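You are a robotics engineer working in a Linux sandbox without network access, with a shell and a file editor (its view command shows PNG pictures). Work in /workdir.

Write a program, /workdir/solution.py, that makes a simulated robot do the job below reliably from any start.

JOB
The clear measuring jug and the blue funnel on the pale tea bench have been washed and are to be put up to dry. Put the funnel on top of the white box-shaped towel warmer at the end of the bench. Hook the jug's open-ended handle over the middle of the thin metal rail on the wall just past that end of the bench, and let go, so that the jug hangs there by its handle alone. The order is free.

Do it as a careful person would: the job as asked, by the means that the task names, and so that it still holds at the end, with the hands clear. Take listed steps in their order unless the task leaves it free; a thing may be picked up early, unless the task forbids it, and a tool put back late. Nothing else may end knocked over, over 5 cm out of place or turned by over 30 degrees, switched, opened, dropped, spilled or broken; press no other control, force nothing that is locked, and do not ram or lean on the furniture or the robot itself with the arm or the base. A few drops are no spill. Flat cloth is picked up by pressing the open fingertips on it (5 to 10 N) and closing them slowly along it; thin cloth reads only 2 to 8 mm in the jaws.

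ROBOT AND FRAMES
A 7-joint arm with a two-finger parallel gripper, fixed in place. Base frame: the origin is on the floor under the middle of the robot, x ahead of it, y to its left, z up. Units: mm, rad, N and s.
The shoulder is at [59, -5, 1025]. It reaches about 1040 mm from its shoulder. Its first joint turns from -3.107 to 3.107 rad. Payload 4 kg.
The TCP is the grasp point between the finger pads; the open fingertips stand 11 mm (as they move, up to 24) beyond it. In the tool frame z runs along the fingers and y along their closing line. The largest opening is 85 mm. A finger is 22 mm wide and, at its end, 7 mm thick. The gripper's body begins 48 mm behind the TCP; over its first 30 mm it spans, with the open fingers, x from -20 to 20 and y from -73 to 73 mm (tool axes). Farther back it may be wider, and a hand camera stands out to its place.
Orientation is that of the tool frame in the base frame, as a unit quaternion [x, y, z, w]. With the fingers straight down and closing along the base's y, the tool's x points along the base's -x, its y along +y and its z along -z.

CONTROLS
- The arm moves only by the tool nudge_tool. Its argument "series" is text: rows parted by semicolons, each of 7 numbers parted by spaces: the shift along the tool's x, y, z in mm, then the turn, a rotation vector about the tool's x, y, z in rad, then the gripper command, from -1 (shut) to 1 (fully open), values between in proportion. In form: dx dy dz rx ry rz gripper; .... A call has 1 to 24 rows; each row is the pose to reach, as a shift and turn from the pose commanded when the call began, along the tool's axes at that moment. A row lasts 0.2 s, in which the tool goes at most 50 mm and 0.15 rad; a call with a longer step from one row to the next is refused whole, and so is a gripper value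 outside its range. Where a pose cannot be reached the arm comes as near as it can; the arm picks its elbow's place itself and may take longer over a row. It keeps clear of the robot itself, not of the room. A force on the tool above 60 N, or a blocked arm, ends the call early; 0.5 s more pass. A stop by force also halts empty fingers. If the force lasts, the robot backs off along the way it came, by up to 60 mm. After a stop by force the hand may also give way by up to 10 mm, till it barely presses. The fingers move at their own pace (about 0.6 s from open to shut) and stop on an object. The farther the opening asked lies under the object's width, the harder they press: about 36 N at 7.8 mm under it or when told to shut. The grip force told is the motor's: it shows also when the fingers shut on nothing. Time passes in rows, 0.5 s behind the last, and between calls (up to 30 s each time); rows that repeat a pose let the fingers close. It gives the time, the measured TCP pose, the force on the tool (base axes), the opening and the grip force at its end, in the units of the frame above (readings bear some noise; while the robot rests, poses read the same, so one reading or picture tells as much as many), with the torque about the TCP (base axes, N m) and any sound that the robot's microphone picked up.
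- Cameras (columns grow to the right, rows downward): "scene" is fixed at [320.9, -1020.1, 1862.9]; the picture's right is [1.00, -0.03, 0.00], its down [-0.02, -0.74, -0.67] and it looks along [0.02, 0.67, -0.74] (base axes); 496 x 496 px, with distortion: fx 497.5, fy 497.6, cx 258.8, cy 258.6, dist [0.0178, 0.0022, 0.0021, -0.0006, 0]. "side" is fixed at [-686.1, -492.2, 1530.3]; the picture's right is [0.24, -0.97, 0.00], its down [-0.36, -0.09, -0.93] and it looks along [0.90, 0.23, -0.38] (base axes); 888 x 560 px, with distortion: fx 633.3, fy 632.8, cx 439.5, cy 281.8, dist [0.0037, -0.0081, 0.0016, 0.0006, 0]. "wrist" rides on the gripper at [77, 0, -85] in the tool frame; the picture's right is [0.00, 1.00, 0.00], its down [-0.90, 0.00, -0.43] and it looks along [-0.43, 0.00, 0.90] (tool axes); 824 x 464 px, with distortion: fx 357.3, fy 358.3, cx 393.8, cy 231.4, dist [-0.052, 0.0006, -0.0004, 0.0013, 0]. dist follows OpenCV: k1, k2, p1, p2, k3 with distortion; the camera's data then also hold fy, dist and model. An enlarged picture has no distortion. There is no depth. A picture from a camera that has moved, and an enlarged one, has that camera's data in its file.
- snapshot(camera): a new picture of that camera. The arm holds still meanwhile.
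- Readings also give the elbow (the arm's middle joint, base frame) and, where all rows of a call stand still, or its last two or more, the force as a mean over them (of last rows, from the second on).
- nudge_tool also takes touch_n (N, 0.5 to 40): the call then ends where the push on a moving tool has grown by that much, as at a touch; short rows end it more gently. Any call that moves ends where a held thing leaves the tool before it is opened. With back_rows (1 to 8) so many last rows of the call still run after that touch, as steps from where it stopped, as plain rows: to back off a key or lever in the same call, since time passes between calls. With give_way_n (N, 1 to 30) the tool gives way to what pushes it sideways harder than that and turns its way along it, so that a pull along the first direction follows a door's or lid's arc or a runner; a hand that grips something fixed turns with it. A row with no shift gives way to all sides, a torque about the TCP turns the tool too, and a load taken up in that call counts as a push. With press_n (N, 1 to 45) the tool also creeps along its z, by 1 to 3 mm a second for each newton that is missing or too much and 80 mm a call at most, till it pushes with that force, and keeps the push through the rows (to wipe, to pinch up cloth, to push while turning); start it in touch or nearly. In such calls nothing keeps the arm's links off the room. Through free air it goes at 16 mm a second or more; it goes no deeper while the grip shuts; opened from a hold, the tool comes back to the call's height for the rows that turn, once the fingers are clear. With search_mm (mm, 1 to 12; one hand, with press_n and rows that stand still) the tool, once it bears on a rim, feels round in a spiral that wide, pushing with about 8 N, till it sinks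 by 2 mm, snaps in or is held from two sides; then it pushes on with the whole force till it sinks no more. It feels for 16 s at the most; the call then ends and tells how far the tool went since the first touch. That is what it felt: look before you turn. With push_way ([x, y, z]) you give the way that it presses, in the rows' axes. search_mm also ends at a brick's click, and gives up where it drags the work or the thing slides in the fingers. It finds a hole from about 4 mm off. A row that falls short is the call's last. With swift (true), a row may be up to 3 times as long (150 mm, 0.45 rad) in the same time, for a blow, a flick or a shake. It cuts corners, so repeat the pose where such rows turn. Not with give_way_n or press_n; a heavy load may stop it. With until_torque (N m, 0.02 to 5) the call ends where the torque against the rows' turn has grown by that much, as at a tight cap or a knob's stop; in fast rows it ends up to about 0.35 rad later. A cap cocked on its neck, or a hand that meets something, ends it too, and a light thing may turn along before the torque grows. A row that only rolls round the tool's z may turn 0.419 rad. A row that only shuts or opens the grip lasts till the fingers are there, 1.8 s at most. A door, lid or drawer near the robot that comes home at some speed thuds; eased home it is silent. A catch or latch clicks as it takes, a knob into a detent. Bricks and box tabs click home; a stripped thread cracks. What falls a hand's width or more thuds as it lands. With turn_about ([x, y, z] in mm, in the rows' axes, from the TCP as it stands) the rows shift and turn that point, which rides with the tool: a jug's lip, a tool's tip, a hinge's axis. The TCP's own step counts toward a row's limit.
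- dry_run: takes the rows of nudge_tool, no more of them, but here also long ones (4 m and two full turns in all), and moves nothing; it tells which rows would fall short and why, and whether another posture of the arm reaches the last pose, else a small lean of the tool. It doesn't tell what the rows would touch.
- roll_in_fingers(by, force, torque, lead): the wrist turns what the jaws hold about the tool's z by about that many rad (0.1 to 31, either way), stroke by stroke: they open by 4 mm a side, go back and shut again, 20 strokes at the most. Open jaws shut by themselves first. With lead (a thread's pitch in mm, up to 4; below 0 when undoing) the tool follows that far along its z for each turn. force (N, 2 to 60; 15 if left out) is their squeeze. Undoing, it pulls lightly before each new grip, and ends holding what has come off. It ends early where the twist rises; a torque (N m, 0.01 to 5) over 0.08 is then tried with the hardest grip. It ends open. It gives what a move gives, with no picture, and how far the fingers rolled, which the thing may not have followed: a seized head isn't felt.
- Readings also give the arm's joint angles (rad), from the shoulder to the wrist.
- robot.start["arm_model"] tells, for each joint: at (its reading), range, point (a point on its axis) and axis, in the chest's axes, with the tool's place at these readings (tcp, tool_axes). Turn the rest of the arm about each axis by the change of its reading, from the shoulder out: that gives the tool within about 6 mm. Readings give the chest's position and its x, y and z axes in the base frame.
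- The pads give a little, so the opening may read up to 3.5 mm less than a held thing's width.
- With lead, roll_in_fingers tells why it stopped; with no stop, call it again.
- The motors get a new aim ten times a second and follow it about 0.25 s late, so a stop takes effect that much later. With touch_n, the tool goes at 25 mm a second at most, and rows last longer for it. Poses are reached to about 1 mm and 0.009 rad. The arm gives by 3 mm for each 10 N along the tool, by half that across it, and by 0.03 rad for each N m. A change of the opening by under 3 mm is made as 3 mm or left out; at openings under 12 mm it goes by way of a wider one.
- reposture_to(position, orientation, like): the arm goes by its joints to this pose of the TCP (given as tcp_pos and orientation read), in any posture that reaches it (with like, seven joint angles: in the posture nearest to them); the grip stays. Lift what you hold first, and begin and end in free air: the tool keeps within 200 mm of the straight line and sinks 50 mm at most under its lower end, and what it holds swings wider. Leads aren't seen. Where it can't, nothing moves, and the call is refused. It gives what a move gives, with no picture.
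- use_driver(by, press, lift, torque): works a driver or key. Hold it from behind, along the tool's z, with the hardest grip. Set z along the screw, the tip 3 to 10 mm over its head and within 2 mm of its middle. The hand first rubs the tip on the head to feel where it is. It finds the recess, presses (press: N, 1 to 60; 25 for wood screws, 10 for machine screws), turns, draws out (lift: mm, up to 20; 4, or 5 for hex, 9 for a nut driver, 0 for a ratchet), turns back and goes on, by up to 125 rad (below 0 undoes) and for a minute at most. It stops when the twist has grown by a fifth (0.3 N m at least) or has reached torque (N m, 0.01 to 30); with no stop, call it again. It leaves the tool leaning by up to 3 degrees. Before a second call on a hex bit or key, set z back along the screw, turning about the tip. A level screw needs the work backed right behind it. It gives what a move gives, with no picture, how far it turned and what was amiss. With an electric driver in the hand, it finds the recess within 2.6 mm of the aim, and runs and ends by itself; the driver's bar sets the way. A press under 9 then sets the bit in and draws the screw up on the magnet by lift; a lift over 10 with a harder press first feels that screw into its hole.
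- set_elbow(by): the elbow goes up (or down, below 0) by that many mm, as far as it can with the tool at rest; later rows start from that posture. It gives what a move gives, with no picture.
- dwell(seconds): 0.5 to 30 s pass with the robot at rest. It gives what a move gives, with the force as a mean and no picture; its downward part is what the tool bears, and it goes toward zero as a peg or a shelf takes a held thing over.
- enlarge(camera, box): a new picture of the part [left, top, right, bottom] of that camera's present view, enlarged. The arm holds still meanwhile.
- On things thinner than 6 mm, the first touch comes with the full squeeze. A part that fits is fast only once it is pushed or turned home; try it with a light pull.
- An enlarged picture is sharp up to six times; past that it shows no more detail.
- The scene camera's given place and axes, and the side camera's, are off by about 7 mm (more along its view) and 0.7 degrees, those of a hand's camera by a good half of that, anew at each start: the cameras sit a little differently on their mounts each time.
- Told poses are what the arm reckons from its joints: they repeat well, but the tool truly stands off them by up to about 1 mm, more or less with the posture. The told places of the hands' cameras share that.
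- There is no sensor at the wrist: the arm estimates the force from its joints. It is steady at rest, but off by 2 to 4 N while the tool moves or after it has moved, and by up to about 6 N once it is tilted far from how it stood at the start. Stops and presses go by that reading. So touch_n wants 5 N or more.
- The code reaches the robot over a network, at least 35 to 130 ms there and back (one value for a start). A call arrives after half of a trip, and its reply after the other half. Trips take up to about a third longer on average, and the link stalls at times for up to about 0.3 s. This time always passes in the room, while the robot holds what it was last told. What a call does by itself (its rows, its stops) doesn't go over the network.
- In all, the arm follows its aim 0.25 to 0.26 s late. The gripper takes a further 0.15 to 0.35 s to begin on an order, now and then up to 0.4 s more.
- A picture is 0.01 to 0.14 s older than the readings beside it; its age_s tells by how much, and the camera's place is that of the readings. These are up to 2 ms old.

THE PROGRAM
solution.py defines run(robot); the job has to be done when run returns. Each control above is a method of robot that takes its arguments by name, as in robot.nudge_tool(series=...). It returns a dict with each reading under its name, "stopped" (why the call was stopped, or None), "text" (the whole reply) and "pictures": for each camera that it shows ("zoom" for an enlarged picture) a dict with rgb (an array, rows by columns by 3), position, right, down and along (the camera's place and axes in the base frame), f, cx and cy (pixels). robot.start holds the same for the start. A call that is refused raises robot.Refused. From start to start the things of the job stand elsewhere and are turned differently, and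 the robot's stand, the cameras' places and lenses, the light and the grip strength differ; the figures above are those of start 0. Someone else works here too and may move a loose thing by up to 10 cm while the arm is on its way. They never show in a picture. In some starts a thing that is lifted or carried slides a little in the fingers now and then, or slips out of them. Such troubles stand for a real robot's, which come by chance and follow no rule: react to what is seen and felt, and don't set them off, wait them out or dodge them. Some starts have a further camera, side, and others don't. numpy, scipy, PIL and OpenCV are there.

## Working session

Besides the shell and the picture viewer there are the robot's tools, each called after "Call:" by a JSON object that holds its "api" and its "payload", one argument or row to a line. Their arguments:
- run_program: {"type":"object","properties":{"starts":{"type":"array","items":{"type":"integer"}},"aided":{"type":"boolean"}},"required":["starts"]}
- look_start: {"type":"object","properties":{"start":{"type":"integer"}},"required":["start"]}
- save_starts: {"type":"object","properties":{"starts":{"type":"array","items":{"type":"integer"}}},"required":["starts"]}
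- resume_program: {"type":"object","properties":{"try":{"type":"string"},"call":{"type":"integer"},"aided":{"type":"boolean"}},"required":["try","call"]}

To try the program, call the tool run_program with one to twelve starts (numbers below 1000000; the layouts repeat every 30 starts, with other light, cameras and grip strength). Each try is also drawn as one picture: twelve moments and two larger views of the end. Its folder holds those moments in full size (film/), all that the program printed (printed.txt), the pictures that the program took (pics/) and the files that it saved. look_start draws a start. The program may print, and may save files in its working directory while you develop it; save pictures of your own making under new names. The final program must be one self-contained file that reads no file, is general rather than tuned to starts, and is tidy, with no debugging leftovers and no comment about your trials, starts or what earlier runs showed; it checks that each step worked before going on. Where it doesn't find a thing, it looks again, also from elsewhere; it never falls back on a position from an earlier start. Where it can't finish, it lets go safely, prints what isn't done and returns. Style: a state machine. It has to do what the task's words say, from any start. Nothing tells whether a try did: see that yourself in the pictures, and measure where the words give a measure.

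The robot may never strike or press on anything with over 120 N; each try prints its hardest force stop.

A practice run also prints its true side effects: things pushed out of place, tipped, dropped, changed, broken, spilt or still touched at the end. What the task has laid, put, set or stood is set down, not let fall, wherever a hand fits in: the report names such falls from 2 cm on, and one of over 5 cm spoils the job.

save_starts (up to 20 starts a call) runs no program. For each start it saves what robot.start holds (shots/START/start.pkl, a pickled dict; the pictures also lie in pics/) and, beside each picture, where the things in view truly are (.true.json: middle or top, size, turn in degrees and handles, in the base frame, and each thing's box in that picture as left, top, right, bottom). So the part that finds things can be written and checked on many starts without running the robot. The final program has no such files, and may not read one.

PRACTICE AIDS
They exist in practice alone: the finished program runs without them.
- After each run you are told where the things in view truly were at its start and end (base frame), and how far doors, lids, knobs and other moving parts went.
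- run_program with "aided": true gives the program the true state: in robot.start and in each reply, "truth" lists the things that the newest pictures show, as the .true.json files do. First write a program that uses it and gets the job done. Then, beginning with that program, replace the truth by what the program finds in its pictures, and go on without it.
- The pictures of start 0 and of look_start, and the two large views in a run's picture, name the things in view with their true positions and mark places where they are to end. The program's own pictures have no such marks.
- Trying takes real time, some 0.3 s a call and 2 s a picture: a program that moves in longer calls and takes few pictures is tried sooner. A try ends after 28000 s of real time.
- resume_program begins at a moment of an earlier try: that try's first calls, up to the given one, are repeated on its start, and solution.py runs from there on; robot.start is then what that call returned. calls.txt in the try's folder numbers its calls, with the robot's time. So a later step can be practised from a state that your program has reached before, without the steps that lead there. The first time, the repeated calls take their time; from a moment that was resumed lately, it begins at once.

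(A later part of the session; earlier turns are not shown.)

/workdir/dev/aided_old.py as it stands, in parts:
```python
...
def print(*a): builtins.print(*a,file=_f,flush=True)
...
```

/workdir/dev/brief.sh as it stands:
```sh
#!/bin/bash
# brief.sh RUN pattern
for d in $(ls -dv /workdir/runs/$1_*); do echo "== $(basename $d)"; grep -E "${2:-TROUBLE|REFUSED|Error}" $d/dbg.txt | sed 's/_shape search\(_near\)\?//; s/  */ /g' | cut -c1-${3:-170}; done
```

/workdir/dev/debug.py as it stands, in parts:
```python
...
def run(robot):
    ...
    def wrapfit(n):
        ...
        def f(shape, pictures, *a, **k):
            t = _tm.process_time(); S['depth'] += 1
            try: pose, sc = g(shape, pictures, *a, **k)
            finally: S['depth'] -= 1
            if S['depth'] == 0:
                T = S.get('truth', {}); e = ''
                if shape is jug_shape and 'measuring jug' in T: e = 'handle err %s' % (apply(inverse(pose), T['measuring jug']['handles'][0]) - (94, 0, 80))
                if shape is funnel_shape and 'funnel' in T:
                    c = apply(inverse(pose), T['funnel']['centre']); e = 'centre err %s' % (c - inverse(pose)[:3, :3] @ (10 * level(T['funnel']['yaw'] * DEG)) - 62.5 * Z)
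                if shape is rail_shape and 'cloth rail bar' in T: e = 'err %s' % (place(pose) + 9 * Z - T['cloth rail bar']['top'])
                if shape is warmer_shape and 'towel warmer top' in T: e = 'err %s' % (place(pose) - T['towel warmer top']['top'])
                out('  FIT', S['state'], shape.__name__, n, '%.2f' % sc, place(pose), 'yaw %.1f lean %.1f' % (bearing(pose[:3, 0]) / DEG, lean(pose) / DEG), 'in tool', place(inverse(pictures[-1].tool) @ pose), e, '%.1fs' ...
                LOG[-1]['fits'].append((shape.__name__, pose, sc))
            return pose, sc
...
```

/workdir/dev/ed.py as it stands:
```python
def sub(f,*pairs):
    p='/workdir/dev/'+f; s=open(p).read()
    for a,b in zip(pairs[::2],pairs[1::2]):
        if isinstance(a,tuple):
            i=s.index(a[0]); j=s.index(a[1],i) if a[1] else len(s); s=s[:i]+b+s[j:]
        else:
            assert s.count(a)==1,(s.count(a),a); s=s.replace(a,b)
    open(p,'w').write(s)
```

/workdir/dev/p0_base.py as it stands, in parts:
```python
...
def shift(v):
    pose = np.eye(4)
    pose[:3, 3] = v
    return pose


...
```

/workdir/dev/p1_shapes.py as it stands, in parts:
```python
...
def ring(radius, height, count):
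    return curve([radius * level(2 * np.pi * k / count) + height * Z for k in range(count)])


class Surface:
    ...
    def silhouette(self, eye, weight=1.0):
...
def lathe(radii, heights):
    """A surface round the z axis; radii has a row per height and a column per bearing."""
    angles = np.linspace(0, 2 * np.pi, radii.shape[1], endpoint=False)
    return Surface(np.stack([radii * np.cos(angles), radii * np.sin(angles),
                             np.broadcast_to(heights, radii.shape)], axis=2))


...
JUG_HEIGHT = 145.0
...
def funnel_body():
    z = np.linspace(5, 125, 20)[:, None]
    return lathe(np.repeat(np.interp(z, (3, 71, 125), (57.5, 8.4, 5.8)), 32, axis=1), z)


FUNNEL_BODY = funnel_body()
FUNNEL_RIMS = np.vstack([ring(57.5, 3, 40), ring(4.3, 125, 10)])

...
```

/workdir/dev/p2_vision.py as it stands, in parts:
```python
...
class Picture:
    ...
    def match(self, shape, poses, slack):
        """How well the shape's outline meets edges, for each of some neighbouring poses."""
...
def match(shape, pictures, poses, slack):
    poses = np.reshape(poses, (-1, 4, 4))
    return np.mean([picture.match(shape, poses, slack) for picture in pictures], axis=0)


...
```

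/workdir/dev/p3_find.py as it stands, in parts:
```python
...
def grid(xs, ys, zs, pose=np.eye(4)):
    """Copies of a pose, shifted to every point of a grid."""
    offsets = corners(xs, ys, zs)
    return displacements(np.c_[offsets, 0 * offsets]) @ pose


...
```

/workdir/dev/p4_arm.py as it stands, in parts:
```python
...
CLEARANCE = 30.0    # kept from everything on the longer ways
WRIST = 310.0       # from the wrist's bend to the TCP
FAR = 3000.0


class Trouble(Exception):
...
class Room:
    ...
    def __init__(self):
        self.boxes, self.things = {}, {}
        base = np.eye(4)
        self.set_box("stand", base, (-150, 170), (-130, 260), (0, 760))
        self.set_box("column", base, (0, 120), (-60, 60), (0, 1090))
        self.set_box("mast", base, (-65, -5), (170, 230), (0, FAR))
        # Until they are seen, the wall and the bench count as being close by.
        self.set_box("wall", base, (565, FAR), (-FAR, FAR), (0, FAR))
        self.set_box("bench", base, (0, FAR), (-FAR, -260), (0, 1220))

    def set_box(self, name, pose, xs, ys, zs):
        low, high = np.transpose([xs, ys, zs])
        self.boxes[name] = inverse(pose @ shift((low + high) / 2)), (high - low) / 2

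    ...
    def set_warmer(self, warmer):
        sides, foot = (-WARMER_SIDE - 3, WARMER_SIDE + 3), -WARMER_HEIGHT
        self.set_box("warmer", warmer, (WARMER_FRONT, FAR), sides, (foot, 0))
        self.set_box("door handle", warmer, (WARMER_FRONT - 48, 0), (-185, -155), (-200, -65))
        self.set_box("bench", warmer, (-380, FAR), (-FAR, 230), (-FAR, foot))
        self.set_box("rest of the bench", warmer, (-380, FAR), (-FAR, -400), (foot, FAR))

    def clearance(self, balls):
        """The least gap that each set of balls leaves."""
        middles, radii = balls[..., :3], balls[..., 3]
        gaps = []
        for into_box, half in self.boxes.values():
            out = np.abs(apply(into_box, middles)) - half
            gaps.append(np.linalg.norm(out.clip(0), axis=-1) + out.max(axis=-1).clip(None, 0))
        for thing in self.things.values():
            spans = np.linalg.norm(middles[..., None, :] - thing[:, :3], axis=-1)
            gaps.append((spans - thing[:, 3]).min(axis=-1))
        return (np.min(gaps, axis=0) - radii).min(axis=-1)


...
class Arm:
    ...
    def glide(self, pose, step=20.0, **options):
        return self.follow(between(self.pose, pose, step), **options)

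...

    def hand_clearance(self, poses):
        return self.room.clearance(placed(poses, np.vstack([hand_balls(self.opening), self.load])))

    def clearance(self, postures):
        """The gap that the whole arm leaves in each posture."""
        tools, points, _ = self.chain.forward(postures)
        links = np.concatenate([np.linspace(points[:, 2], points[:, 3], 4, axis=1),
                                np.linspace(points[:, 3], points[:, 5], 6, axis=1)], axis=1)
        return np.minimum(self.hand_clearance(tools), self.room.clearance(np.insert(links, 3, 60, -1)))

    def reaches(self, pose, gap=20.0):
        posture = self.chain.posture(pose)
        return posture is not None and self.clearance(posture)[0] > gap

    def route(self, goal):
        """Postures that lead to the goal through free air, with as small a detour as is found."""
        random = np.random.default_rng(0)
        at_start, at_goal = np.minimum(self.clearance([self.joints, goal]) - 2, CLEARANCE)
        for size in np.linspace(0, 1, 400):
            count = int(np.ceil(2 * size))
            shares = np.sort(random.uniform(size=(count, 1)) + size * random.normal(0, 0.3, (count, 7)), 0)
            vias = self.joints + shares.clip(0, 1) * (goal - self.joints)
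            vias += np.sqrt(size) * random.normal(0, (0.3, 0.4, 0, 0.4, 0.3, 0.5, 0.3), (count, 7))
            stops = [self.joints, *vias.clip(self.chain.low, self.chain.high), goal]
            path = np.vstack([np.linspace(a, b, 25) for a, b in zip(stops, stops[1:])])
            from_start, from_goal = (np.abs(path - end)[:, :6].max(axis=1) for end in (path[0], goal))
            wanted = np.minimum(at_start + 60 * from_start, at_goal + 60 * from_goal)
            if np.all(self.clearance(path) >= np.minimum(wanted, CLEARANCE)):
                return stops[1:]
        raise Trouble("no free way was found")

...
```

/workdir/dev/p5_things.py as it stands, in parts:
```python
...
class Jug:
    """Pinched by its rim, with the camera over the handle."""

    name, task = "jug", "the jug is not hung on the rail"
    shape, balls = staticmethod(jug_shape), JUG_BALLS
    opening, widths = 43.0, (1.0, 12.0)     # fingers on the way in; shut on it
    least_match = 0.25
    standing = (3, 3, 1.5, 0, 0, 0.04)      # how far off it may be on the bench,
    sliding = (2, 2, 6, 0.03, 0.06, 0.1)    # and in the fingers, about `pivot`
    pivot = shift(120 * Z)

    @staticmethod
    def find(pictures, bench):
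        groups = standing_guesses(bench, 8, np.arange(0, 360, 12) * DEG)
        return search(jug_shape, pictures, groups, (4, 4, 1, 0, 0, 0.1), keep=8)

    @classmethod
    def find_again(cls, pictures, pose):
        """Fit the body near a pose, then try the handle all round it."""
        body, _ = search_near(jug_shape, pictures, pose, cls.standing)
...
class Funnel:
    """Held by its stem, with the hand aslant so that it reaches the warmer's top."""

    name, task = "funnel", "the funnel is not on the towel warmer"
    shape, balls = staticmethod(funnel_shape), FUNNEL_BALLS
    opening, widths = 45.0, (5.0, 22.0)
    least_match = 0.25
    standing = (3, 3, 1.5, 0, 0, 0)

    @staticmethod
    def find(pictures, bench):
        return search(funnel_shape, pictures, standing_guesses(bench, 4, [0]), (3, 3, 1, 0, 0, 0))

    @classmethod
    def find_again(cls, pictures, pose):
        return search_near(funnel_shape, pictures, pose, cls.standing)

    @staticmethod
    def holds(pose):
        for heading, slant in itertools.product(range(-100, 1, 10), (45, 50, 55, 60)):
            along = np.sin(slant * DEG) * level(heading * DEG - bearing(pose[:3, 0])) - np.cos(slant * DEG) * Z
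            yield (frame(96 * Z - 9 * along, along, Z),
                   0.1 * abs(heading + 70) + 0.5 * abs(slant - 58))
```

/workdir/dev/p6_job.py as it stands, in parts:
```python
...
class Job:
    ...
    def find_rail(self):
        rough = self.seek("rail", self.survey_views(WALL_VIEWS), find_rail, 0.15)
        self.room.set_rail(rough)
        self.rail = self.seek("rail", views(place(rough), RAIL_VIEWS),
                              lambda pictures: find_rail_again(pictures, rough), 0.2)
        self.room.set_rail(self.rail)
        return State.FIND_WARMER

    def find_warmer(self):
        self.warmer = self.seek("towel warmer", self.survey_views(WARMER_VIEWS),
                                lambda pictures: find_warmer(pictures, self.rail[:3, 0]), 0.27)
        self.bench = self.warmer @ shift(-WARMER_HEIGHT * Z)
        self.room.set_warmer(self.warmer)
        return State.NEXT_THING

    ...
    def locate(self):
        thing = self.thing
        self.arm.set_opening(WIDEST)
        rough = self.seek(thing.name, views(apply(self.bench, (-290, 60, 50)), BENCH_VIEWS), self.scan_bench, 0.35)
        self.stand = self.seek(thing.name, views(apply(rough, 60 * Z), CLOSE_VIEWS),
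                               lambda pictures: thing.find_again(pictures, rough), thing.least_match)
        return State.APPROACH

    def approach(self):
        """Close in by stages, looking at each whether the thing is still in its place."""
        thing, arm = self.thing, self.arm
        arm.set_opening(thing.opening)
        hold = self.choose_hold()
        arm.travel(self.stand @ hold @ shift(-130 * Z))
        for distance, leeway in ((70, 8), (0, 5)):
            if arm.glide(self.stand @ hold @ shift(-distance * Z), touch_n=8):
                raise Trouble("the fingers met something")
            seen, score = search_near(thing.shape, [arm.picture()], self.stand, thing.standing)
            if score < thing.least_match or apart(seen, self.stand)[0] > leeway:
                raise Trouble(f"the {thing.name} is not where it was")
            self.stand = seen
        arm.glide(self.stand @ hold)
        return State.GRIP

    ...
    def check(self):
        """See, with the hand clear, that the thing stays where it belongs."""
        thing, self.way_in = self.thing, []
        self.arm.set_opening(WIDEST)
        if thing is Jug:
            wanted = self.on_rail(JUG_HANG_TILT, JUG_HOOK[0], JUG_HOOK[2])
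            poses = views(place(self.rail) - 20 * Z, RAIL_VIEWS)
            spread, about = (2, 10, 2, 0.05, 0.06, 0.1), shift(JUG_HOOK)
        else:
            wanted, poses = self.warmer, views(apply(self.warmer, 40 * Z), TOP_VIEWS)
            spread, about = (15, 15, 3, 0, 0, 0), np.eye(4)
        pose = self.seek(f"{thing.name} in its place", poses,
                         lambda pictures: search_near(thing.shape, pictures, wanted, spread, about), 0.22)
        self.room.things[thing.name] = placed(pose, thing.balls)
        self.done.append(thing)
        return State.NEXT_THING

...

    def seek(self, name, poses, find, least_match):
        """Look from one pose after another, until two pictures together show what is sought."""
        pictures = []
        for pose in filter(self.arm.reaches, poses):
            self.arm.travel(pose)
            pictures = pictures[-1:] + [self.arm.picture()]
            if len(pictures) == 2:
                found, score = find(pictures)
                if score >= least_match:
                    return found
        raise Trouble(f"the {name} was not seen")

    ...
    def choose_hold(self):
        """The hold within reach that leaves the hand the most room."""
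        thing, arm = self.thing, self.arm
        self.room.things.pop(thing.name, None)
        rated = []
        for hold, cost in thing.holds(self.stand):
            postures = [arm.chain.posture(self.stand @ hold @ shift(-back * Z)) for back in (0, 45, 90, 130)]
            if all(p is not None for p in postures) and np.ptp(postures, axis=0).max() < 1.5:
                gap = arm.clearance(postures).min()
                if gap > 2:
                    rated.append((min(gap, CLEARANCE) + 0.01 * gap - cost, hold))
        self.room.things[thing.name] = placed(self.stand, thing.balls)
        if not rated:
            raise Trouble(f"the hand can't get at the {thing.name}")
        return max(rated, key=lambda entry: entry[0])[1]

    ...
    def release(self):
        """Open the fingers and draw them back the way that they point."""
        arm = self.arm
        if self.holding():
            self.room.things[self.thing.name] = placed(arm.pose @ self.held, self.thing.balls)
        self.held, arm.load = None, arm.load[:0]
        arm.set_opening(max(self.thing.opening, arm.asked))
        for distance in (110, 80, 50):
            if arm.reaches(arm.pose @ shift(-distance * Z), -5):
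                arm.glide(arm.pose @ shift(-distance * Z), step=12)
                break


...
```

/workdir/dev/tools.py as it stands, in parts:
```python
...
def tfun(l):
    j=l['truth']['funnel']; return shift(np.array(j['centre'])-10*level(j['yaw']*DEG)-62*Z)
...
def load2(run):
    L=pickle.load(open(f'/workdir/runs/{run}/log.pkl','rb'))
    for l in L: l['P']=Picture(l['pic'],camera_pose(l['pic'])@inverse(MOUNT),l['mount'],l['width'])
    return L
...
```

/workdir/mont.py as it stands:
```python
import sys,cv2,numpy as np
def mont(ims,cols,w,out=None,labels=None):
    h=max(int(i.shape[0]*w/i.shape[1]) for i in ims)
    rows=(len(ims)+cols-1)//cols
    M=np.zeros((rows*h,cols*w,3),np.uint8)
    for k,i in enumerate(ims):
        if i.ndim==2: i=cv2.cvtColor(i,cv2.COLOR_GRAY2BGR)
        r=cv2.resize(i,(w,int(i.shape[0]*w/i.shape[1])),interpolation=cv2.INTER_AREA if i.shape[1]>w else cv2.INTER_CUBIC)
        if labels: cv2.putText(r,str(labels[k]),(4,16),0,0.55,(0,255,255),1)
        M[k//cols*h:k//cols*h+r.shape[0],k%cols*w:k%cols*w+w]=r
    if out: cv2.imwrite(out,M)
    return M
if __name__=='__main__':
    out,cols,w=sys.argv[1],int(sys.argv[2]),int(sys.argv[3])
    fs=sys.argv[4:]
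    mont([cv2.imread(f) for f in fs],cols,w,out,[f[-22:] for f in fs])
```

Call:
{"api": "run_program", "payload": {
  "starts": [1,2,3,5,7,9],
  "aided": true
}}

```text
start 1: the program ran to its end; ended at 191 s after 91 calls; force stops 0; side effects: none; picture: runs/011_start1/film.png
truly, at the start (base frame, mm): funnel middle [244.0, -697.0, 862.0], turned 129.0 degrees; towel warmer top top [492.0, -560.0, 1140.0], turned -90.0 degrees; measuring jug middle [213.0, -427.0, 872.0], turned 49.0 degrees; cloth rail bar top [624.0, 150.0, 1083.0], turned -90.0 degrees; light switch rocker middle [676.0, -190.0, 1343.0], turned to 7.0 degrees (shut -7.0, open 7.0)
truly, at the end (base frame, mm): funnel middle [479.0, -547.0, 1202.0], turned 142.0 degrees; towel warmer top top [492.0, -560.0, 1140.0], turned -90.0 degrees; measuring jug middle [600.0, 150.0, 997.0], turned 1.0 degrees; cloth rail bar top [624.0, 150.0, 1083.0], turned -90.0 degrees; towel warmer door middle [337.0, -561.0, 999.0], turned to 0.0 degrees (shut 0.0, open 110.0); light switch rocker middle [676.0, -190.0, 1343.0], turned to 7.0 degrees (shut -7.0, open 7.0)
truly, parts that move: light switch rocker turns from -7 (shut) to 7 (open) degrees: 7 at the start, 7 to 7 on the way, 7 at the end; towel warmer door turns from 0 (shut) to 110 (open) degrees: 0 at the start, 0 to 0 on the way, 0 at the end; towel warmer switch turns from -7 (shut) to 7 (open) degrees: -7 at the start, -7 to -7 on the way, -7 at the end; towel chest top drawer slides from 0 (shut) to 370 (open) mm: 0 at the start, 0 to 0 on the way, 0 at the end
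The jug hangs on the rail and the funnel is on the warmer.

start 2: the program ran to its end; ended at 195 s after 90 calls; force stops 0; side effects: none; picture: runs/011_start2/film.png
truly, at the start (base frame, mm): funnel middle [221.0, -693.0, 862.0], turned 12.0 degrees; towel warmer top top [492.0, -560.0, 1140.0], turned -90.0 degrees; measuring jug middle [163.0, -469.0, 872.0], turned -88.0 degrees; cloth rail bar top [624.0, 150.0, 1083.0], turned -90.0 degrees; light switch rocker middle [676.0, -190.0, 1343.0], turned to 7.0 degrees (shut -7.0, open 7.0)
truly, at the end (base frame, mm): funnel middle [501.0, -555.0, 1202.0], turned 29.0 degrees; towel warmer top top [492.0, -560.0, 1140.0], turned -90.0 degrees; measuring jug middle [600.0, 150.0, 997.0], turned 3.0 degrees; cloth rail bar top [624.0, 150.0, 1083.0], turned -90.0 degrees; towel warmer door middle [337.0, -561.0, 999.0], turned to 0.0 degrees (shut 0.0, open 110.0); light switch rocker middle [676.0, -190.0, 1343.0], turned to 7.0 degrees (shut -7.0, open 7.0)
truly, parts that move: light switch rocker turns from -7 (shut) to 7 (open) degrees: 7 at the start, 7 to 7 on the way, 7 at the end; towel warmer door turns from 0 (shut) to 110 (open) degrees: 0 at the start, 0 to 0 on the way, 0 at the end; towel warmer switch turns from -7 (shut) to 7 (open) degrees: -7 at the start, -7 to -7 on the way, -7 at the end; towel chest top drawer slides from 0 (shut) to 370 (open) mm: 0 at the start, 0 to 0 on the way, 0 at the end
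The jug hangs on the rail and the funnel is on the warmer.

start 3: the program ran to its end; ended at 188 s after 89 calls; force stops 0; side effects: none; picture: runs/011_start3/film.png
truly, at the start (base frame, mm): funnel middle [260.0, -676.0, 862.0], turned 20.0 degrees; towel warmer top top [492.0, -560.0, 1140.0], turned -90.0 degrees; measuring jug middle [203.0, -426.0, 872.0], turned 51.0 degrees; cloth rail bar top [624.0, 150.0, 1083.0], turned -90.0 degrees; light switch rocker middle [676.0, -190.0, 1343.0], turned to 7.0 degrees (shut -7.0, open 7.0)
truly, at the end (base frame, mm): funnel middle [502.0, -557.0, 1202.0], turned 28.0 degrees; towel warmer top top [492.0, -560.0, 1140.0], turned -90.0 degrees; measuring jug middle [600.0, 151.0, 997.0], turned 0.0 degrees; cloth rail bar top [624.0, 150.0, 1083.0], turned -90.0 degrees; towel warmer door middle [337.0, -561.0, 999.0], turned to 0.0 degrees (shut 0.0, open 110.0); light switch rocker middle [676.0, -190.0, 1343.0], turned to 7.0 degrees (shut -7.0, open 7.0)
truly, parts that move: light switch rocker turns from -7 (shut) to 7 (open) degrees: 7 at the start, 7 to 7 on the way, 7 at the end; towel warmer door turns from 0 (shut) to 110 (open) degrees: 0 at the start, 0 to 0 on the way, 0 at the end; towel warmer switch turns from -7 (shut) to 7 (open) degrees: -7 at the start, -7 to -7 on the way, -7 at the end; towel chest top drawer slides from 0 (shut) to 370 (open) mm: 0 at the start, 0 to 0 on the way, 0 at the end
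The jug hangs on the rail and the funnel is on the warmer.

start 5: the program ran to its end; ended at 239 s after 105 calls; force stops 0; side effects: none; picture: runs/011_start5/film.png
truly, at the start (base frame, mm): funnel middle [214.0, -770.0, 862.0], turned 84.0 degrees; towel warmer top top [492.0, -610.0, 1140.0], turned -90.0 degrees; measuring jug middle [239.0, -499.0, 872.0], turned 23.0 degrees; cloth rail bar top [624.0, 100.0, 1083.0], turned -90.0 degrees; light switch rocker middle [676.0, -240.0, 1343.0], turned to 7.0 degrees (shut -7.0, open 7.0)
truly, at the end (base frame, mm): funnel middle [490.0, -600.0, 1202.0], turned 102.0 degrees; towel warmer top top [492.0, -610.0, 1140.0], turned -90.0 degrees; measuring jug middle [600.0, 101.0, 997.0], turned 0.0 degrees; cloth rail bar top [624.0, 100.0, 1083.0], turned -90.0 degrees; towel warmer door middle [337.0, -611.0, 999.0], turned to -0.0 degrees (shut 0.0, open 110.0); light switch rocker middle [676.0, -240.0, 1343.0], turned to 7.0 degrees (shut -7.0, open 7.0)
truly, parts that move: light switch rocker turns from -7 (shut) to 7 (open) degrees: 7 at the start, 7 to 7 on the way, 7 at the end; towel warmer door turns from 0 (shut) to 110 (open) degrees: -0 at the start, -0 to -0 on the way, -0 at the end; towel warmer switch turns from -7 (shut) to 7 (open) degrees: -7 at the start, -7 to -7 on the way, -7 at the end; towel chest top drawer slides from 0 (shut) to 370 (open) mm: 0 at the start, 0 to 0 on the way, 0 at the end
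APPROACH: the jug is not where it was
The jug hangs on the rail and the funnel is on the warmer.

start 7: the program ran to its end; ended at 240 s after 108 calls; force stops 0; side effects: none; picture: runs/011_start7/film.png
truly, at the start (base frame, mm): funnel middle [203.0, -675.0, 862.0], turned -156.0 degrees; towel warmer top top [492.0, -560.0, 1140.0], turned -90.0 degrees; measuring jug middle [207.0, -390.0, 872.0], turned 24.0 degrees; cloth rail bar top [624.0, 150.0, 1083.0], turned -90.0 degrees; light switch rocker middle [676.0, -190.0, 1343.0], turned to 7.0 degrees (shut -7.0, open 7.0)
truly, at the end (base frame, mm): funnel middle [487.0, -566.0, 1202.0], turned -134.0 degrees; towel warmer top top [492.0, -560.0, 1140.0], turned -90.0 degrees; measuring jug middle [600.0, 152.0, 997.0], turned -2.0 degrees; cloth rail bar top [624.0, 150.0, 1083.0], turned -90.0 degrees; towel warmer door middle [337.0, -561.0, 999.0], turned to 0.0 degrees (shut 0.0, open 110.0); light switch rocker middle [676.0, -190.0, 1343.0], turned to 7.0 degrees (shut -7.0, open 7.0)
truly, parts that move: light switch rocker turns from -7 (shut) to 7 (open) degrees: 7 at the start, 7 to 7 on the way, 7 at the end; towel warmer door turns from 0 (shut) to 110 (open) degrees: 0 at the start, 0 to 0 on the way, 0 at the end; towel warmer switch turns from -7 (shut) to 7 (open) degrees: -7 at the start, -7 to -7 on the way, -7 at the end; towel chest top drawer slides from 0 (shut) to 370 (open) mm: 0 at the start, 0 to 0 on the way, 0 at the end
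APPROACH: the funnel is not where it was
The jug hangs on the rail and the funnel is on the warmer.

start 9: the program ran to its end; ended at 202 s after 90 calls; force stops 0; side effects: none; picture: runs/011_start9/film.png
truly, at the start (base frame, mm): funnel middle [216.0, -723.0, 862.0], turned 46.0 degrees; towel warmer top top [492.0, -560.0, 1140.0], turned -90.0 degrees; measuring jug middle [209.0, -445.0, 872.0], turned -170.0 degrees; cloth rail bar top [624.0, 150.0, 1083.0], turned -90.0 degrees; light switch rocker middle [676.0, -190.0, 1343.0], turned to 7.0 degrees (shut -7.0, open 7.0)
truly, at the end (base frame, mm): funnel middle [497.0, -551.0, 1202.0], turned 64.0 degrees; towel warmer top top [492.0, -560.0, 1140.0], turned -90.0 degrees; measuring jug middle [600.0, 151.0, 997.0], turned 3.0 degrees; towel warmer door middle [337.0, -561.0, 999.0], turned to 0.0 degrees (shut 0.0, open 110.0); light switch rocker middle [676.0, -190.0, 1343.0], turned to 7.0 degrees (shut -7.0, open 7.0)
truly, parts that move: light switch rocker turns from -7 (shut) to 7 (open) degrees: 7 at the start, 7 to 7 on the way, 7 at the end; towel warmer door turns from 0 (shut) to 110 (open) degrees: 0 at the start, 0 to 0 on the way, 0 at the end; towel warmer switch turns from -7 (shut) to 7 (open) degrees: -7 at the start, -7 to -7 on the way, -7 at the end; towel chest top drawer slides from 0 (shut) to 370 (open) mm: 0 at the start, 0 to 0 on the way, 0 at the end
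The jug hangs on the rail and the funnel is on the warmer.
```

```bash
cd /workdir/dev; ./brief.sh 011 "TROUBLE|REFUSED|FUNNEL|FIT approach|FIT check|FIT find_warmer" 150; grep -B8 -A6 TROUBLE ../runs/011_start{5,7}/dbg.txt -h | cut -c1-170
```

```text
== 011_start1
 FIT find_warmer warmer 0.42 [ 490.6 -559. 1139.7] yaw -0.1 lean 0.0 in tool [ 95.1 -328.8 179.3] err [-1.4 1. -0.3] 2.4s
 FIT approach jug 0.48 [ 202.8 -437.3 800.7] yaw 49.3 lean 0.0 in tool [ 1.5 46.6 192.7] handle err [ 0.5 -2.1 -0.7] 0.6s
 FIT approach jug 0.40 [ 202.9 -437.1 800.8] yaw 49.9 lean 0.0 in tool [ 1.5 46.6 124.1] handle err [ 0.3 -3.1 -0.8] 0.6s
 FIT check jug 0.37 [633.6 150.4 927.4] yaw 0.9 lean 39.1 in tool [-141.1 0.4 234.8] handle err [ 3.5 -0.5 1.3] 1.1s
 FIT approach funnel 0.46 [ 250. -705.3 802.2] yaw -0.1 lean 0.0 in tool [-85.9 -0. 127.6] centre err [ 0.2 0.6 -2.7] 0.5s
 FIT approach funnel 0.33 [ 250.7 -705.6 800. ] yaw -0.1 lean 0.0 in tool [-84.9 -0.7 58.6] centre err [-0.4 0.8 -0.5] 0.4s
 FUNNEL in tool [-34.7 1.2 16.4] tilt 0 w 17.6 [800.0, 925.0]
 FUNNEL in tool [-35.7 1.6 16.2] tilt 0 w 17.6 [923.0, 1048.0]
 FUNNEL in tool [-46.2 2. 17.5] tilt 1 w 16.4 [1178.0, 1306.0]
 FUNNEL in tool [-45.7 2.6 16.9] tilt 0 w 16.4 [1140.0, 1265.0]
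 FUNNEL in tool [-45.9 2.3 16.6] tilt 0 w 16.4 [1140.0, 1265.0]
 FIT check funnel 0.57 [ 486.3 -553.3 1143. ] yaw -0.1 lean 0.0 in tool [-88.9 0.2 196.1] centre err [ 0.6 0.1 -3.5] 1.1s
== 011_start2
 FIT find_warmer warmer 0.42 [ 492.7 -560.2 1141.1] yaw 0.3 lean 0.0 in tool [ 96.8 -330.9 178.9] err [ 0.7 -0.2 1.1] 2.2s
 FIT approach jug 0.59 [ 162.2 -455.3 800.1] yaw -88.4 lean 0.0 in tool [ 0.4 -46.8 193.4] handle err [-0.2 1.3 -0.1] 0.6s
 FIT approach jug 0.39 [ 162. -455.2 800. ] yaw -88.6 lean 0.0 in tool [ -0.6 -45. 124.2] handle err [-0.1 1.8 0. ] 0.7s
 FIT check jug 0.39 [635.6 152.4 928.2] yaw 2.6 lean 39.5 in tool [-139.6 -1.3 235. ] handle err [2. 0.4 1.2] 1.5s
 FIT approach funnel 0.46 [ 211. -693.1 805.7] yaw 0.3 lean 0.0 in tool [-84.7 0.4 122.9] centre err [ 0.2 -2. -6.2] 0.6s
 FIT approach funnel 0.36 [ 211.2 -694.7 802.5] yaw 0.3 lean 0.0 in tool [-85.8 1. 59.3] centre err [ 0.1 -0.3 -3. ] 0.6s
 FUNNEL in tool [-30.7 -9.3 27.8] tilt 0 w 17.7 [800.0, 925.0]
 FUNNEL in tool [-31.3 -9.3 28.1] tilt 0 w 17.7 [921.0, 1046.0]
 FUNNEL in tool [-30.3 -10.1 27.8] tilt 0 w 17.7 [1189.0, 1314.0]
 FUNNEL in tool [-30.6 -9.9 27.5] tilt 0 w 17.7 [1140.0, 1265.0]
 FIT check funnel 0.55 [ 492.6 -559.9 1144.6] yaw 0.3 lean 0.0 in tool [-85.7 0.4 201.8] centre err [-0.3 0.1 -5.1] 1.0s
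== 011_start3
 FIT find_warmer warmer 0.40 [ 493.5 -560.9 1142.7] yaw 0.2 lean 0.0 in tool [ 98. -331. 176.5] err [ 1.5 -0.9 2.7] 2.0s
 FIT approach jug 0.49 [ 194.6 -435.4 800.2] yaw 51.2 lean 0.0 in tool [ 2.5 45.9 192.4] handle err [-0.4 -0.9 -0.2] 0.7s
 FIT approach jug 0.32 [ 194.5 -436.1 800.5] yaw 51.6 lean 0.0 in tool [ 0.5 45.3 123.4] handle err [ 0.2 -1.2 -0.5] 0.6s
 FIT check jug 0.37 [636.9 151.2 930.8] yaw 0.1 lean 39.9 in tool [-137.3 1.6 234.6] handle err [ 0.6 -0.3 0.2] 1.2s
 FIT approach funnel 0.46 [ 252. -680.2 801.9] yaw 0.2 lean 0.0 in tool [-85.8 0.9 128.6] centre err [-1.4 0.8 -2.4] 0.6s
 FIT approach funnel 0.29 [ 251. -678.5 802.8] yaw 0.2 lean 0.0 in tool [-83.6 0.1 54.6] centre err [-0.4 -0.9 -3.3] 0.5s
 FUNNEL in tool [-31.7 -9.2 28.9] tilt 0 w 17.6 [800.0, 925.0]
 FUNNEL in tool [-31.1 -10. 28.5] tilt 0 w 17.6 [922.0, 1047.0]
 FUNNEL in tool [-31.7 -9.1 28.6] tilt 0 w 17.6 [1189.0, 1315.0]
 FUNNEL in tool [-31.3 -9.4 28.1] tilt 0 w 17.6 [1140.0, 1265.0]
 FIT check funnel 0.52 [ 494.1 -561.5 1144.1] yaw 0.2 lean 0.0 in tool [-86.4 0.2 203.9] centre err [-0.9 -0.2 -4.6] 0.9s
== 011_start5
 FIT find_warmer warmer 0.39 [ 491.4 -609.8 1139.5] yaw -0.1 lean 0.0 in tool [ 139.4 -320.8 200.9] err [-0.6 0.2 -0.5] 2.3s
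 FIT approach jug 0.08 [ 224.9 -510.2 801.1] yaw 20.2 lean 0.0 in tool [ -3.5 51.8 193.4] handle err [-52.5 -72.7 -1.1] 0.5s
TROUBLE approach the jug is not where it was
 FIT approach jug 0.51 [ 200.9 -597.8 800. ] yaw 21.7 lean 0.0 in tool [ 0.8 46.8 192.6] handle err [ 0.4 -1.2 -0. ] 0.6s
 FIT approach jug 0.35 [ 200.5 -598.4 798.1] yaw 21.1 lean 0.0 in tool [ -0.5 47.3 125.7] handle err [0.9 0.1 1.9] 0.7s
 FIT check jug 0.39 [636. 101.2 932.4] yaw -0.8 lean 39.1 in tool [-137.3 1.5 232.4] handle err [-0.9 -0.6 -0.3] 1.4s
 FIT approach funnel 0.44 [ 212.7 -780.5 801.4] yaw -0.1 lean 0.0 in tool [-84.5 0.7 130.4] centre err [ 0.2 0.5 -1.9] 0.7s
 FIT approach funnel 0.34 [ 212. -779.2 802.9] yaw -0.1 lean 0.0 in tool [-82.6 0.4 54.9] centre err [ 0.9 -0.8 -3.4] 0.5s
 FUNNEL in tool [-35.2 -5. 20.4] tilt 0 w 17.5 [800.0, 925.0]
 FUNNEL in tool [-36.1 -5.1 20.7] tilt 0 w 17.5 [923.0, 1048.0]
 FUNNEL in tool [-36.5 -4.1 19.9] tilt 0 w 17.5 [1186.0, 1312.0]
 FUNNEL in tool [-35.8 -4.1 19.5] tilt 0 w 17.5 [1140.0, 1265.0]
 FIT check funnel 0.58 [ 490.9 -608.3 1145.3] yaw -0.1 lean 0.0 in tool [-83.3 -0.4 200.4] centre err [ 1.2 -1.5 -5.8] 0.7s
== 011_start7
 FIT find_warmer warmer 0.44 [ 493.8 -559.4 1141.6] yaw 0.2 lean 0.0 in tool [ 104.1 -333.9 181.7] err [1.8 0.6 1.6] 2.2s
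 FIT approach jug 0.53 [ 195.2 -395.3 800.1] yaw 24.7 lean 0.0 in tool [ 1. 44.5 192.1] handle err [-0. -1. -0.1] 0.6s
 FIT approach jug 0.35 [ 195. -395.5 800. ] yaw 25.1 lean 0.0 in tool [ -1.3 47.1 123.6] handle err [ 0.2 -1.6 0. ] 0.6s
 FIT check jug 0.39 [636.7 152.6 928.7] yaw -2.9 lean 39.7 in tool [-138.8 2.1 235.8] handle err [ 1.9 -1. 2. ] 0.9s
 FIT approach funnel 0.08 [ 211.2 -673.9 802.3] yaw 0.2 lean 0.0 in tool [-84. 3.7 127.7] centre err [27. 92.5 -2.8] 0.7s
TROUBLE approach the funnel is not where it was
 FIT approach funnel 0.49 [ 239.4 -582.3 802.8] yaw 0.2 lean 0.0 in tool [-79.3 0.5 134.6] centre err [-1.5 1. -3.3] 0.6s
 FIT approach funnel 0.33 [ 238.4 -581.5 803.6] yaw 0.2 lean 0.0 in tool [-79.4 0.6 62.4] centre err [-0.6 0.2 -4.1] 0.5s
 FUNNEL in tool [-30.5 10.1 31.1] tilt 0 w 17.5 [800.0, 925.0]
 FUNNEL in tool [-30.7 10.4 31.5] tilt 0 w 17.5 [921.0, 1047.0]
 FUNNEL in tool [-31.4 9.9 31.4] tilt 0 w 17.5 [1187.0, 1313.0]
 FUNNEL in tool [-30.3 9.9 31.5] tilt 0 w 17.5 [1140.0, 1265.0]
 FIT check funnel 0.53 [ 495.7 -559. 1143.8] yaw 0.2 lean 0.0 in tool [-86.7 -0.4 203. ] centre err [-1.7 0.2 -4.3] 1.1s
== 011_start9
 FIT find_warmer warmer 0.43 [ 492.7 -559.5 1140.3] yaw -0.0 lean 0.0 in tool [ 95.5 -330.5 178.5] err [0.7 0.5 0.3] 2.3s
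 FIT approach jug 0.58 [ 221.9 -441.9 800.7] yaw -170.4 lean 0.0 in tool [ 1.9 -44.8 192.3] handle err [-0.6 1.6 -0.7] 0.6s
 FIT approach jug 0.42 [ 222.7 -441.8 800. ] yaw -170.9 lean 0.0 in tool [ -0.3 -47.6 124.3] handle err [ 0.2 2.2 -0. ] 0.6s
 FIT check jug 0.37 [636.3 152.6 928. ] yaw 2.8 lean 39.6 in tool [-139. 0.1 235.6] handle err [ 1.9 -0.3 1.6] 1.5s
 FIT approach funnel 0.48 [ 209.7 -730.7 801.6] yaw -0.0 lean 0.0 in tool [-83.4 1. 127.2] centre err [-0.7 0.5 -2.1] 0.5s
 FIT approach funnel 0.34 [ 209.1 -729.4 801.7] yaw -0.0 lean 0.0 in tool [-83.8 0.6 55.2] centre err [-0.1 -0.8 -2.2] 0.8s
 FUNNEL in tool [-32.9 -8.6 23.3] tilt 0 w 18.1 [800.0, 925.0]
 FUNNEL in tool [-32.8 -8. 23.4] tilt 0 w 18.1 [922.0, 1047.0]
 FUNNEL in tool [-33. -8.8 23.9] tilt 0 w 18.1 [1189.0, 1314.0]
 FUNNEL in tool [-32.7 -8.3 23. ] tilt 0 w 18.1 [1140.0, 1265.0]
 FIT check funnel 0.58 [ 492.3 -559.5 1144.6] yaw -0.0 lean 0.0 in tool [-84.6 2.4 200.9] centre err [ 0.3 -0.5 -5.1] 1.0s
  FIT locate jug_shape search_near 0.27 [ 225.4 -504.7  800.2] yaw 23.1 lean 0.0 in tool [-94.6   0.1 226.7] handle err [-58.7 -79.5  -0.2] 1.1s
  FIT locate jug_shape search 0.27 [ 225.4 -504.7  800.2] yaw 23.1 lean 0.0 in tool [-94.6   0.1 226.7] handle err [-58.8 -79.5  -0.2] 0.4s
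STATE approach 57.2
    nudge 60.6 [148.6, -437.7, 1023.4] [-1.85, 0.15, 0.0, 2.14, -1.14, 0.82, 1.95] w 43.0 F [-0.8, -1.2, 0.1]  
    repos 64.8 [199.9, -445.3, 1049.0] [-1.27, 0.33, 0.0, 1.44, -0.0, 1.3, 1.68] w 43.0 F [0.5, 0.7, -1.6]  dq 0.00
    nudge 67.7 [203.0, -449.8, 990.5] [-1.27, 0.39, 0.0, 1.56, -0.0, 1.13, 1.68] w 43.0 F [-0.3, -0.3, 0.3]  
    PIC 10 ('jug', [214.0, -593.0, 872.0], 21.0, 0) ('nel', [214.0, -770.0, 862.0], 84.0, 0)
  FIT approach jug_shape search_near 0.08 [ 224.9 -510.2  801.1] yaw 20.2 lean 0.0 in tool [ -3.5  51.8 193.4] handle err [-52.5 -72.7  -1.1] 0.5s
TROUBLE approach the jug is not where it was
STATE recover 67.7
    nudge 70.9 [199.5, -442.2, 1101.2] [-1.26, 0.31, 0.01, 1.31, -0.01, 1.45, 1.68] w 43.0 F [-0.9, 0.6, -0.3]  
STATE locate 70.9
    nudge 72.6 [198.8, -442.7, 1100.6] [-1.27, 0.31, 0.01, 1.31, -0.02, 1.45, 1.69] w 85.0 F [-1.3, 0.3, -0.4]  
    repos 79.2 [192.0, -446.3, 1247.9] [-1.11, -0.04, 0.05, 1.44, 0.2, 1.16, -0.35] w 85.0 F [0.4, -1.8, 0.2]  dq 0.06
    PIC 11 ('jug', [214.0, -593.0, 872.0], 21.0, 0) ('nel', [214.0, -770.0, 862.0], 84.0, 0)
--
  FIT locate funnel_shape search_near 0.71 [ 214.  -671.5  803.2] yaw 0.2 lean 0.0 in tool [-96.2   1.  224.4] centre err [-1.9  0.6 -3.7] 1.0s
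STATE approach 155.1
    nudge 157.9 [146.2, -596.9, 1025.6] [-1.73, 0.42, 0.0, 1.74, -1.08, 0.72, 1.66] w 45.1 F [2.7, -0.9, -0.8]  
    repos 162.1 [38.4, -570.9, 928.6] [-1.61, 0.42, 0.02, 2.0, -0.38, 0.05, 0.78] w 45.1 F [-0.5, -1.0, -1.4]  dq 0.05
    repos 165.6 [173.3, -558.3, 969.2] [-1.49, 0.42, 0.01, 2.27, 0.42, -0.62, -0.21] w 45.1 F [1.5, -1.2, -1.7]  dq 0.01
    nudge 168.6 [190.0, -607.8, 938.8] [-1.45, 0.57, 0.02, 2.14, 0.38, -0.64, -0.19] w 45.1 F [2.2, -1.1, -2.0]  
    PIC 24 ('jug', [600.0, 152.0, 997.0], -2.0, 39) ('nel', [229.0, -586.0, 862.0], -152.0, 0)
  FIT approach funnel_shape search_near 0.08 [ 211.2 -673.9  802.3] yaw 0.2 lean 0.0 in tool [-84.    3.7 127.7] centre err [27.  92.5 -2.8] 0.7s
TROUBLE approach the funnel is not where it was
STATE recover 168.6
    nudge 172.1 [157.3, -517.1, 993.0] [-1.56, 0.3, 0.0, 2.37, 0.52, -0.61, -0.26] w 45.1 F [1.8, -4.3, -1.2]  
STATE locate 172.1
    nudge 174.0 [157.4, -517.4, 993.1] [-1.56, 0.3, 0.0, 2.37, 0.52, -0.61, -0.27] w 85.0 F [1.9, -4.2, -1.1]  
    repos 177.5 [157.9, -537.9, 1105.7] [-1.4, 0.07, -0.06, 1.95, 0.36, 0.28, -0.3] w 85.0 F [1.8, -2.3, -1.8]  dq 0.06
    repos 180.9 [190.4, -397.2, 1250.0] [-1.13, -0.15, -0.01, 1.53, 0.2, 1.18, -0.34] w 85.0 F [3.7, -4.1, -0.5]  dq 0.02
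```

```bash
cd /workdir/dev; cat > t9.py <<'EOF'
from tools import *
from scipy.optimize import differential_evolution
D=[]
for s in(1,2,3,9):
    L=load2('011_start%d'%s)
    idx=[i for i,l in enumerate(L) if any(f[0]=='funnel_shape' for f in l['fits'])][2:]
    D+=[(L[i]['P'],tfun(L[i])) for i in idx]; del L
def mk(p):
    R,hb,zj,rj,rt,ri=p
    z=np.linspace(5,125,20)[:,None]
    B=lathe(np.repeat(np.interp(z,(hb,zj,125),(R,rj,rt)),32,axis=1),z)
    rims=np.vstack([ring(R,hb,40),ring(ri,125,10)])
    return lambda eye:np.vstack([rims,B.silhouette(eye)])
G=grid([-1.5,0,1.5],[-1.5,0,1.5],[0])
def f(v):
    s=mk(v); return -np.mean([match(s,[P],T@G,0).max() for P,T in D])
print(f([57.5,3,71,8.4,5.8,4.3]))
r=differential_evolution(f,[(56,60),(0,8),(66,78),(7,10),(5,7.5),(3.5,7)],maxiter=25,popsize=8,seed=0,polish=False); print(r.x,r.fun)
EOF
python t9.py
```

```text
-0.37356109829552736
[58.3   5.85 72.47  8.23  5.68  4.24] -0.49099329012650816
```

```bash
cd /workdir/dev; python - <<'EOF'
from ed import sub
sub('p1_shapes.py','np.linspace(5, 125, 20)','np.linspace(7, 125, 20)','(3, 71, 125), (57.5, 8.4, 5.8)','(6, 72.5, 125), (58, 8.2, 5.7)','ring(57.5, 3, 40)','ring(58, 5.5, 40)')
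sub('p4_arm.py',
'''        self.boxes, self.things = {}, {}
''','''        self.boxes, self.things = {}, {}
''',
'''(-FAR, -400), (foot, FAR))
''','''(-FAR, -400), (foot, FAR))
        self.set_box(WORK_SPACE, warmer, (-400, FAR), (-FAR, 250), (foot, foot + JUG_HEIGHT))
''',
'''FAR = 3000.0
''','''FAR = 3000.0
WORK_SPACE = "where someone may put a loose thing"
''',
'''    def clearance(self, balls):
        """The least gap that each set of balls leaves."""''','''    def clearance(self, balls, wary):
        """The least gap that each set of balls leaves; if wary, to the whole work space too."""''',
'''        for into_box, half in self.boxes.values():
''','''        for name, (into_box, half) in self.boxes.items():
            if name == WORK_SPACE and not wary:
                continue
''',
'''    def hand_clearance(self, poses):''','''    def hand_clearance(self, poses, wary=False):''','self.load])))','self.load])), wary)',
'def clearance(self, postures):','def clearance(self, postures, wary=False):',
'np.minimum(self.hand_clearance(tools), self.room.clearance(np.insert(links, 3, 60, -1)))','''np.minimum(self.hand_clearance(tools, wary),
                          self.room.clearance(np.insert(links, 3, 60, -1), wary))''',
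'self.clearance([self.joints, goal])','self.clearance([self.joints, goal], wary=True)','self.clearance(path)','self.clearance(path, wary=True)')
sub('p5_things.py',
'''    pivot = shift(120 * Z)
''','''    pivot = shift(120 * Z)
    way_out = np.array([0, 0, -1.0])        # the hand's way to and from the hold, in the tool frame
''',
'''    standing = (3, 3, 1.5, 0, 0, 0)
''','''    standing = (3, 3, 1.5, 0, 0, 0)
    way_out = np.array([0.45, 0, -0.9])
''')
sub('p6_job.py',
'self.stand @ hold @ shift(-130 * Z)','self.stand @ hold @ shift(130 * thing.way_out)',
'self.stand @ hold @ shift(-distance * Z)','self.stand @ hold @ shift(distance * thing.way_out)',
'self.stand @ hold @ shift(-back * Z)','self.stand @ hold @ shift(back * thing.way_out)',
'''                    rated.append((min(gap, CLEARANCE) + 0.01 * gap - cost, hold))''','''                    wrist_bend = min(np.abs(postures)[:, 5].min(), 0.4)
                    rated.append((min(gap, CLEARANCE) + 0.01 * gap + 20 * wrist_bend - cost, hold))''',
'''            if arm.reaches(arm.pose @ shift(-distance * Z), -5):
                arm.glide(arm.pose @ shift(-distance * Z), step=12)''','''            away = arm.pose @ shift(distance * self.thing.way_out)
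            if arm.reaches(away, -5):
                arm.glide(away, step=12)''',
'def seek(self, name, poses, find, least_match):','def seek(self, name, shape, poses, find, least_match):',
'until two pictures together show','until two pictures both show',
'''                found, score = find(pictures)
                if score >= least_match:''','''                found, _ = find(pictures)
                if all(match(shape, [picture], found, 1) >= least_match for picture in pictures):''',
'self.seek("rail", self.survey','self.seek("rail", rail_shape, self.survey','self.seek("rail", views','self.seek("rail", rail_shape, views',
'self.seek("towel warmer", ','self.seek("towel warmer", warmer_shape, ','0]), 0.27)','0]), 0.22)',
'rough = self.seek(thing.name, ','rough = self.seek(thing.name, thing.shape, ','self.scan_bench, 0.35','self.scan_bench, 0.3','stand = self.seek(thing.name, ','stand = self.seek(thing.name, thing.shape, ',
'in its place", poses','in its place", thing.shape, poses')
sub('debug.py',"n, '%.2f' % sc,","n, '/'.join('%.2f' % match(shape, [p], pose, 1)[0] for p in pictures),")
EOF
./build.sh debug.py
```

```text
1147 lines
```

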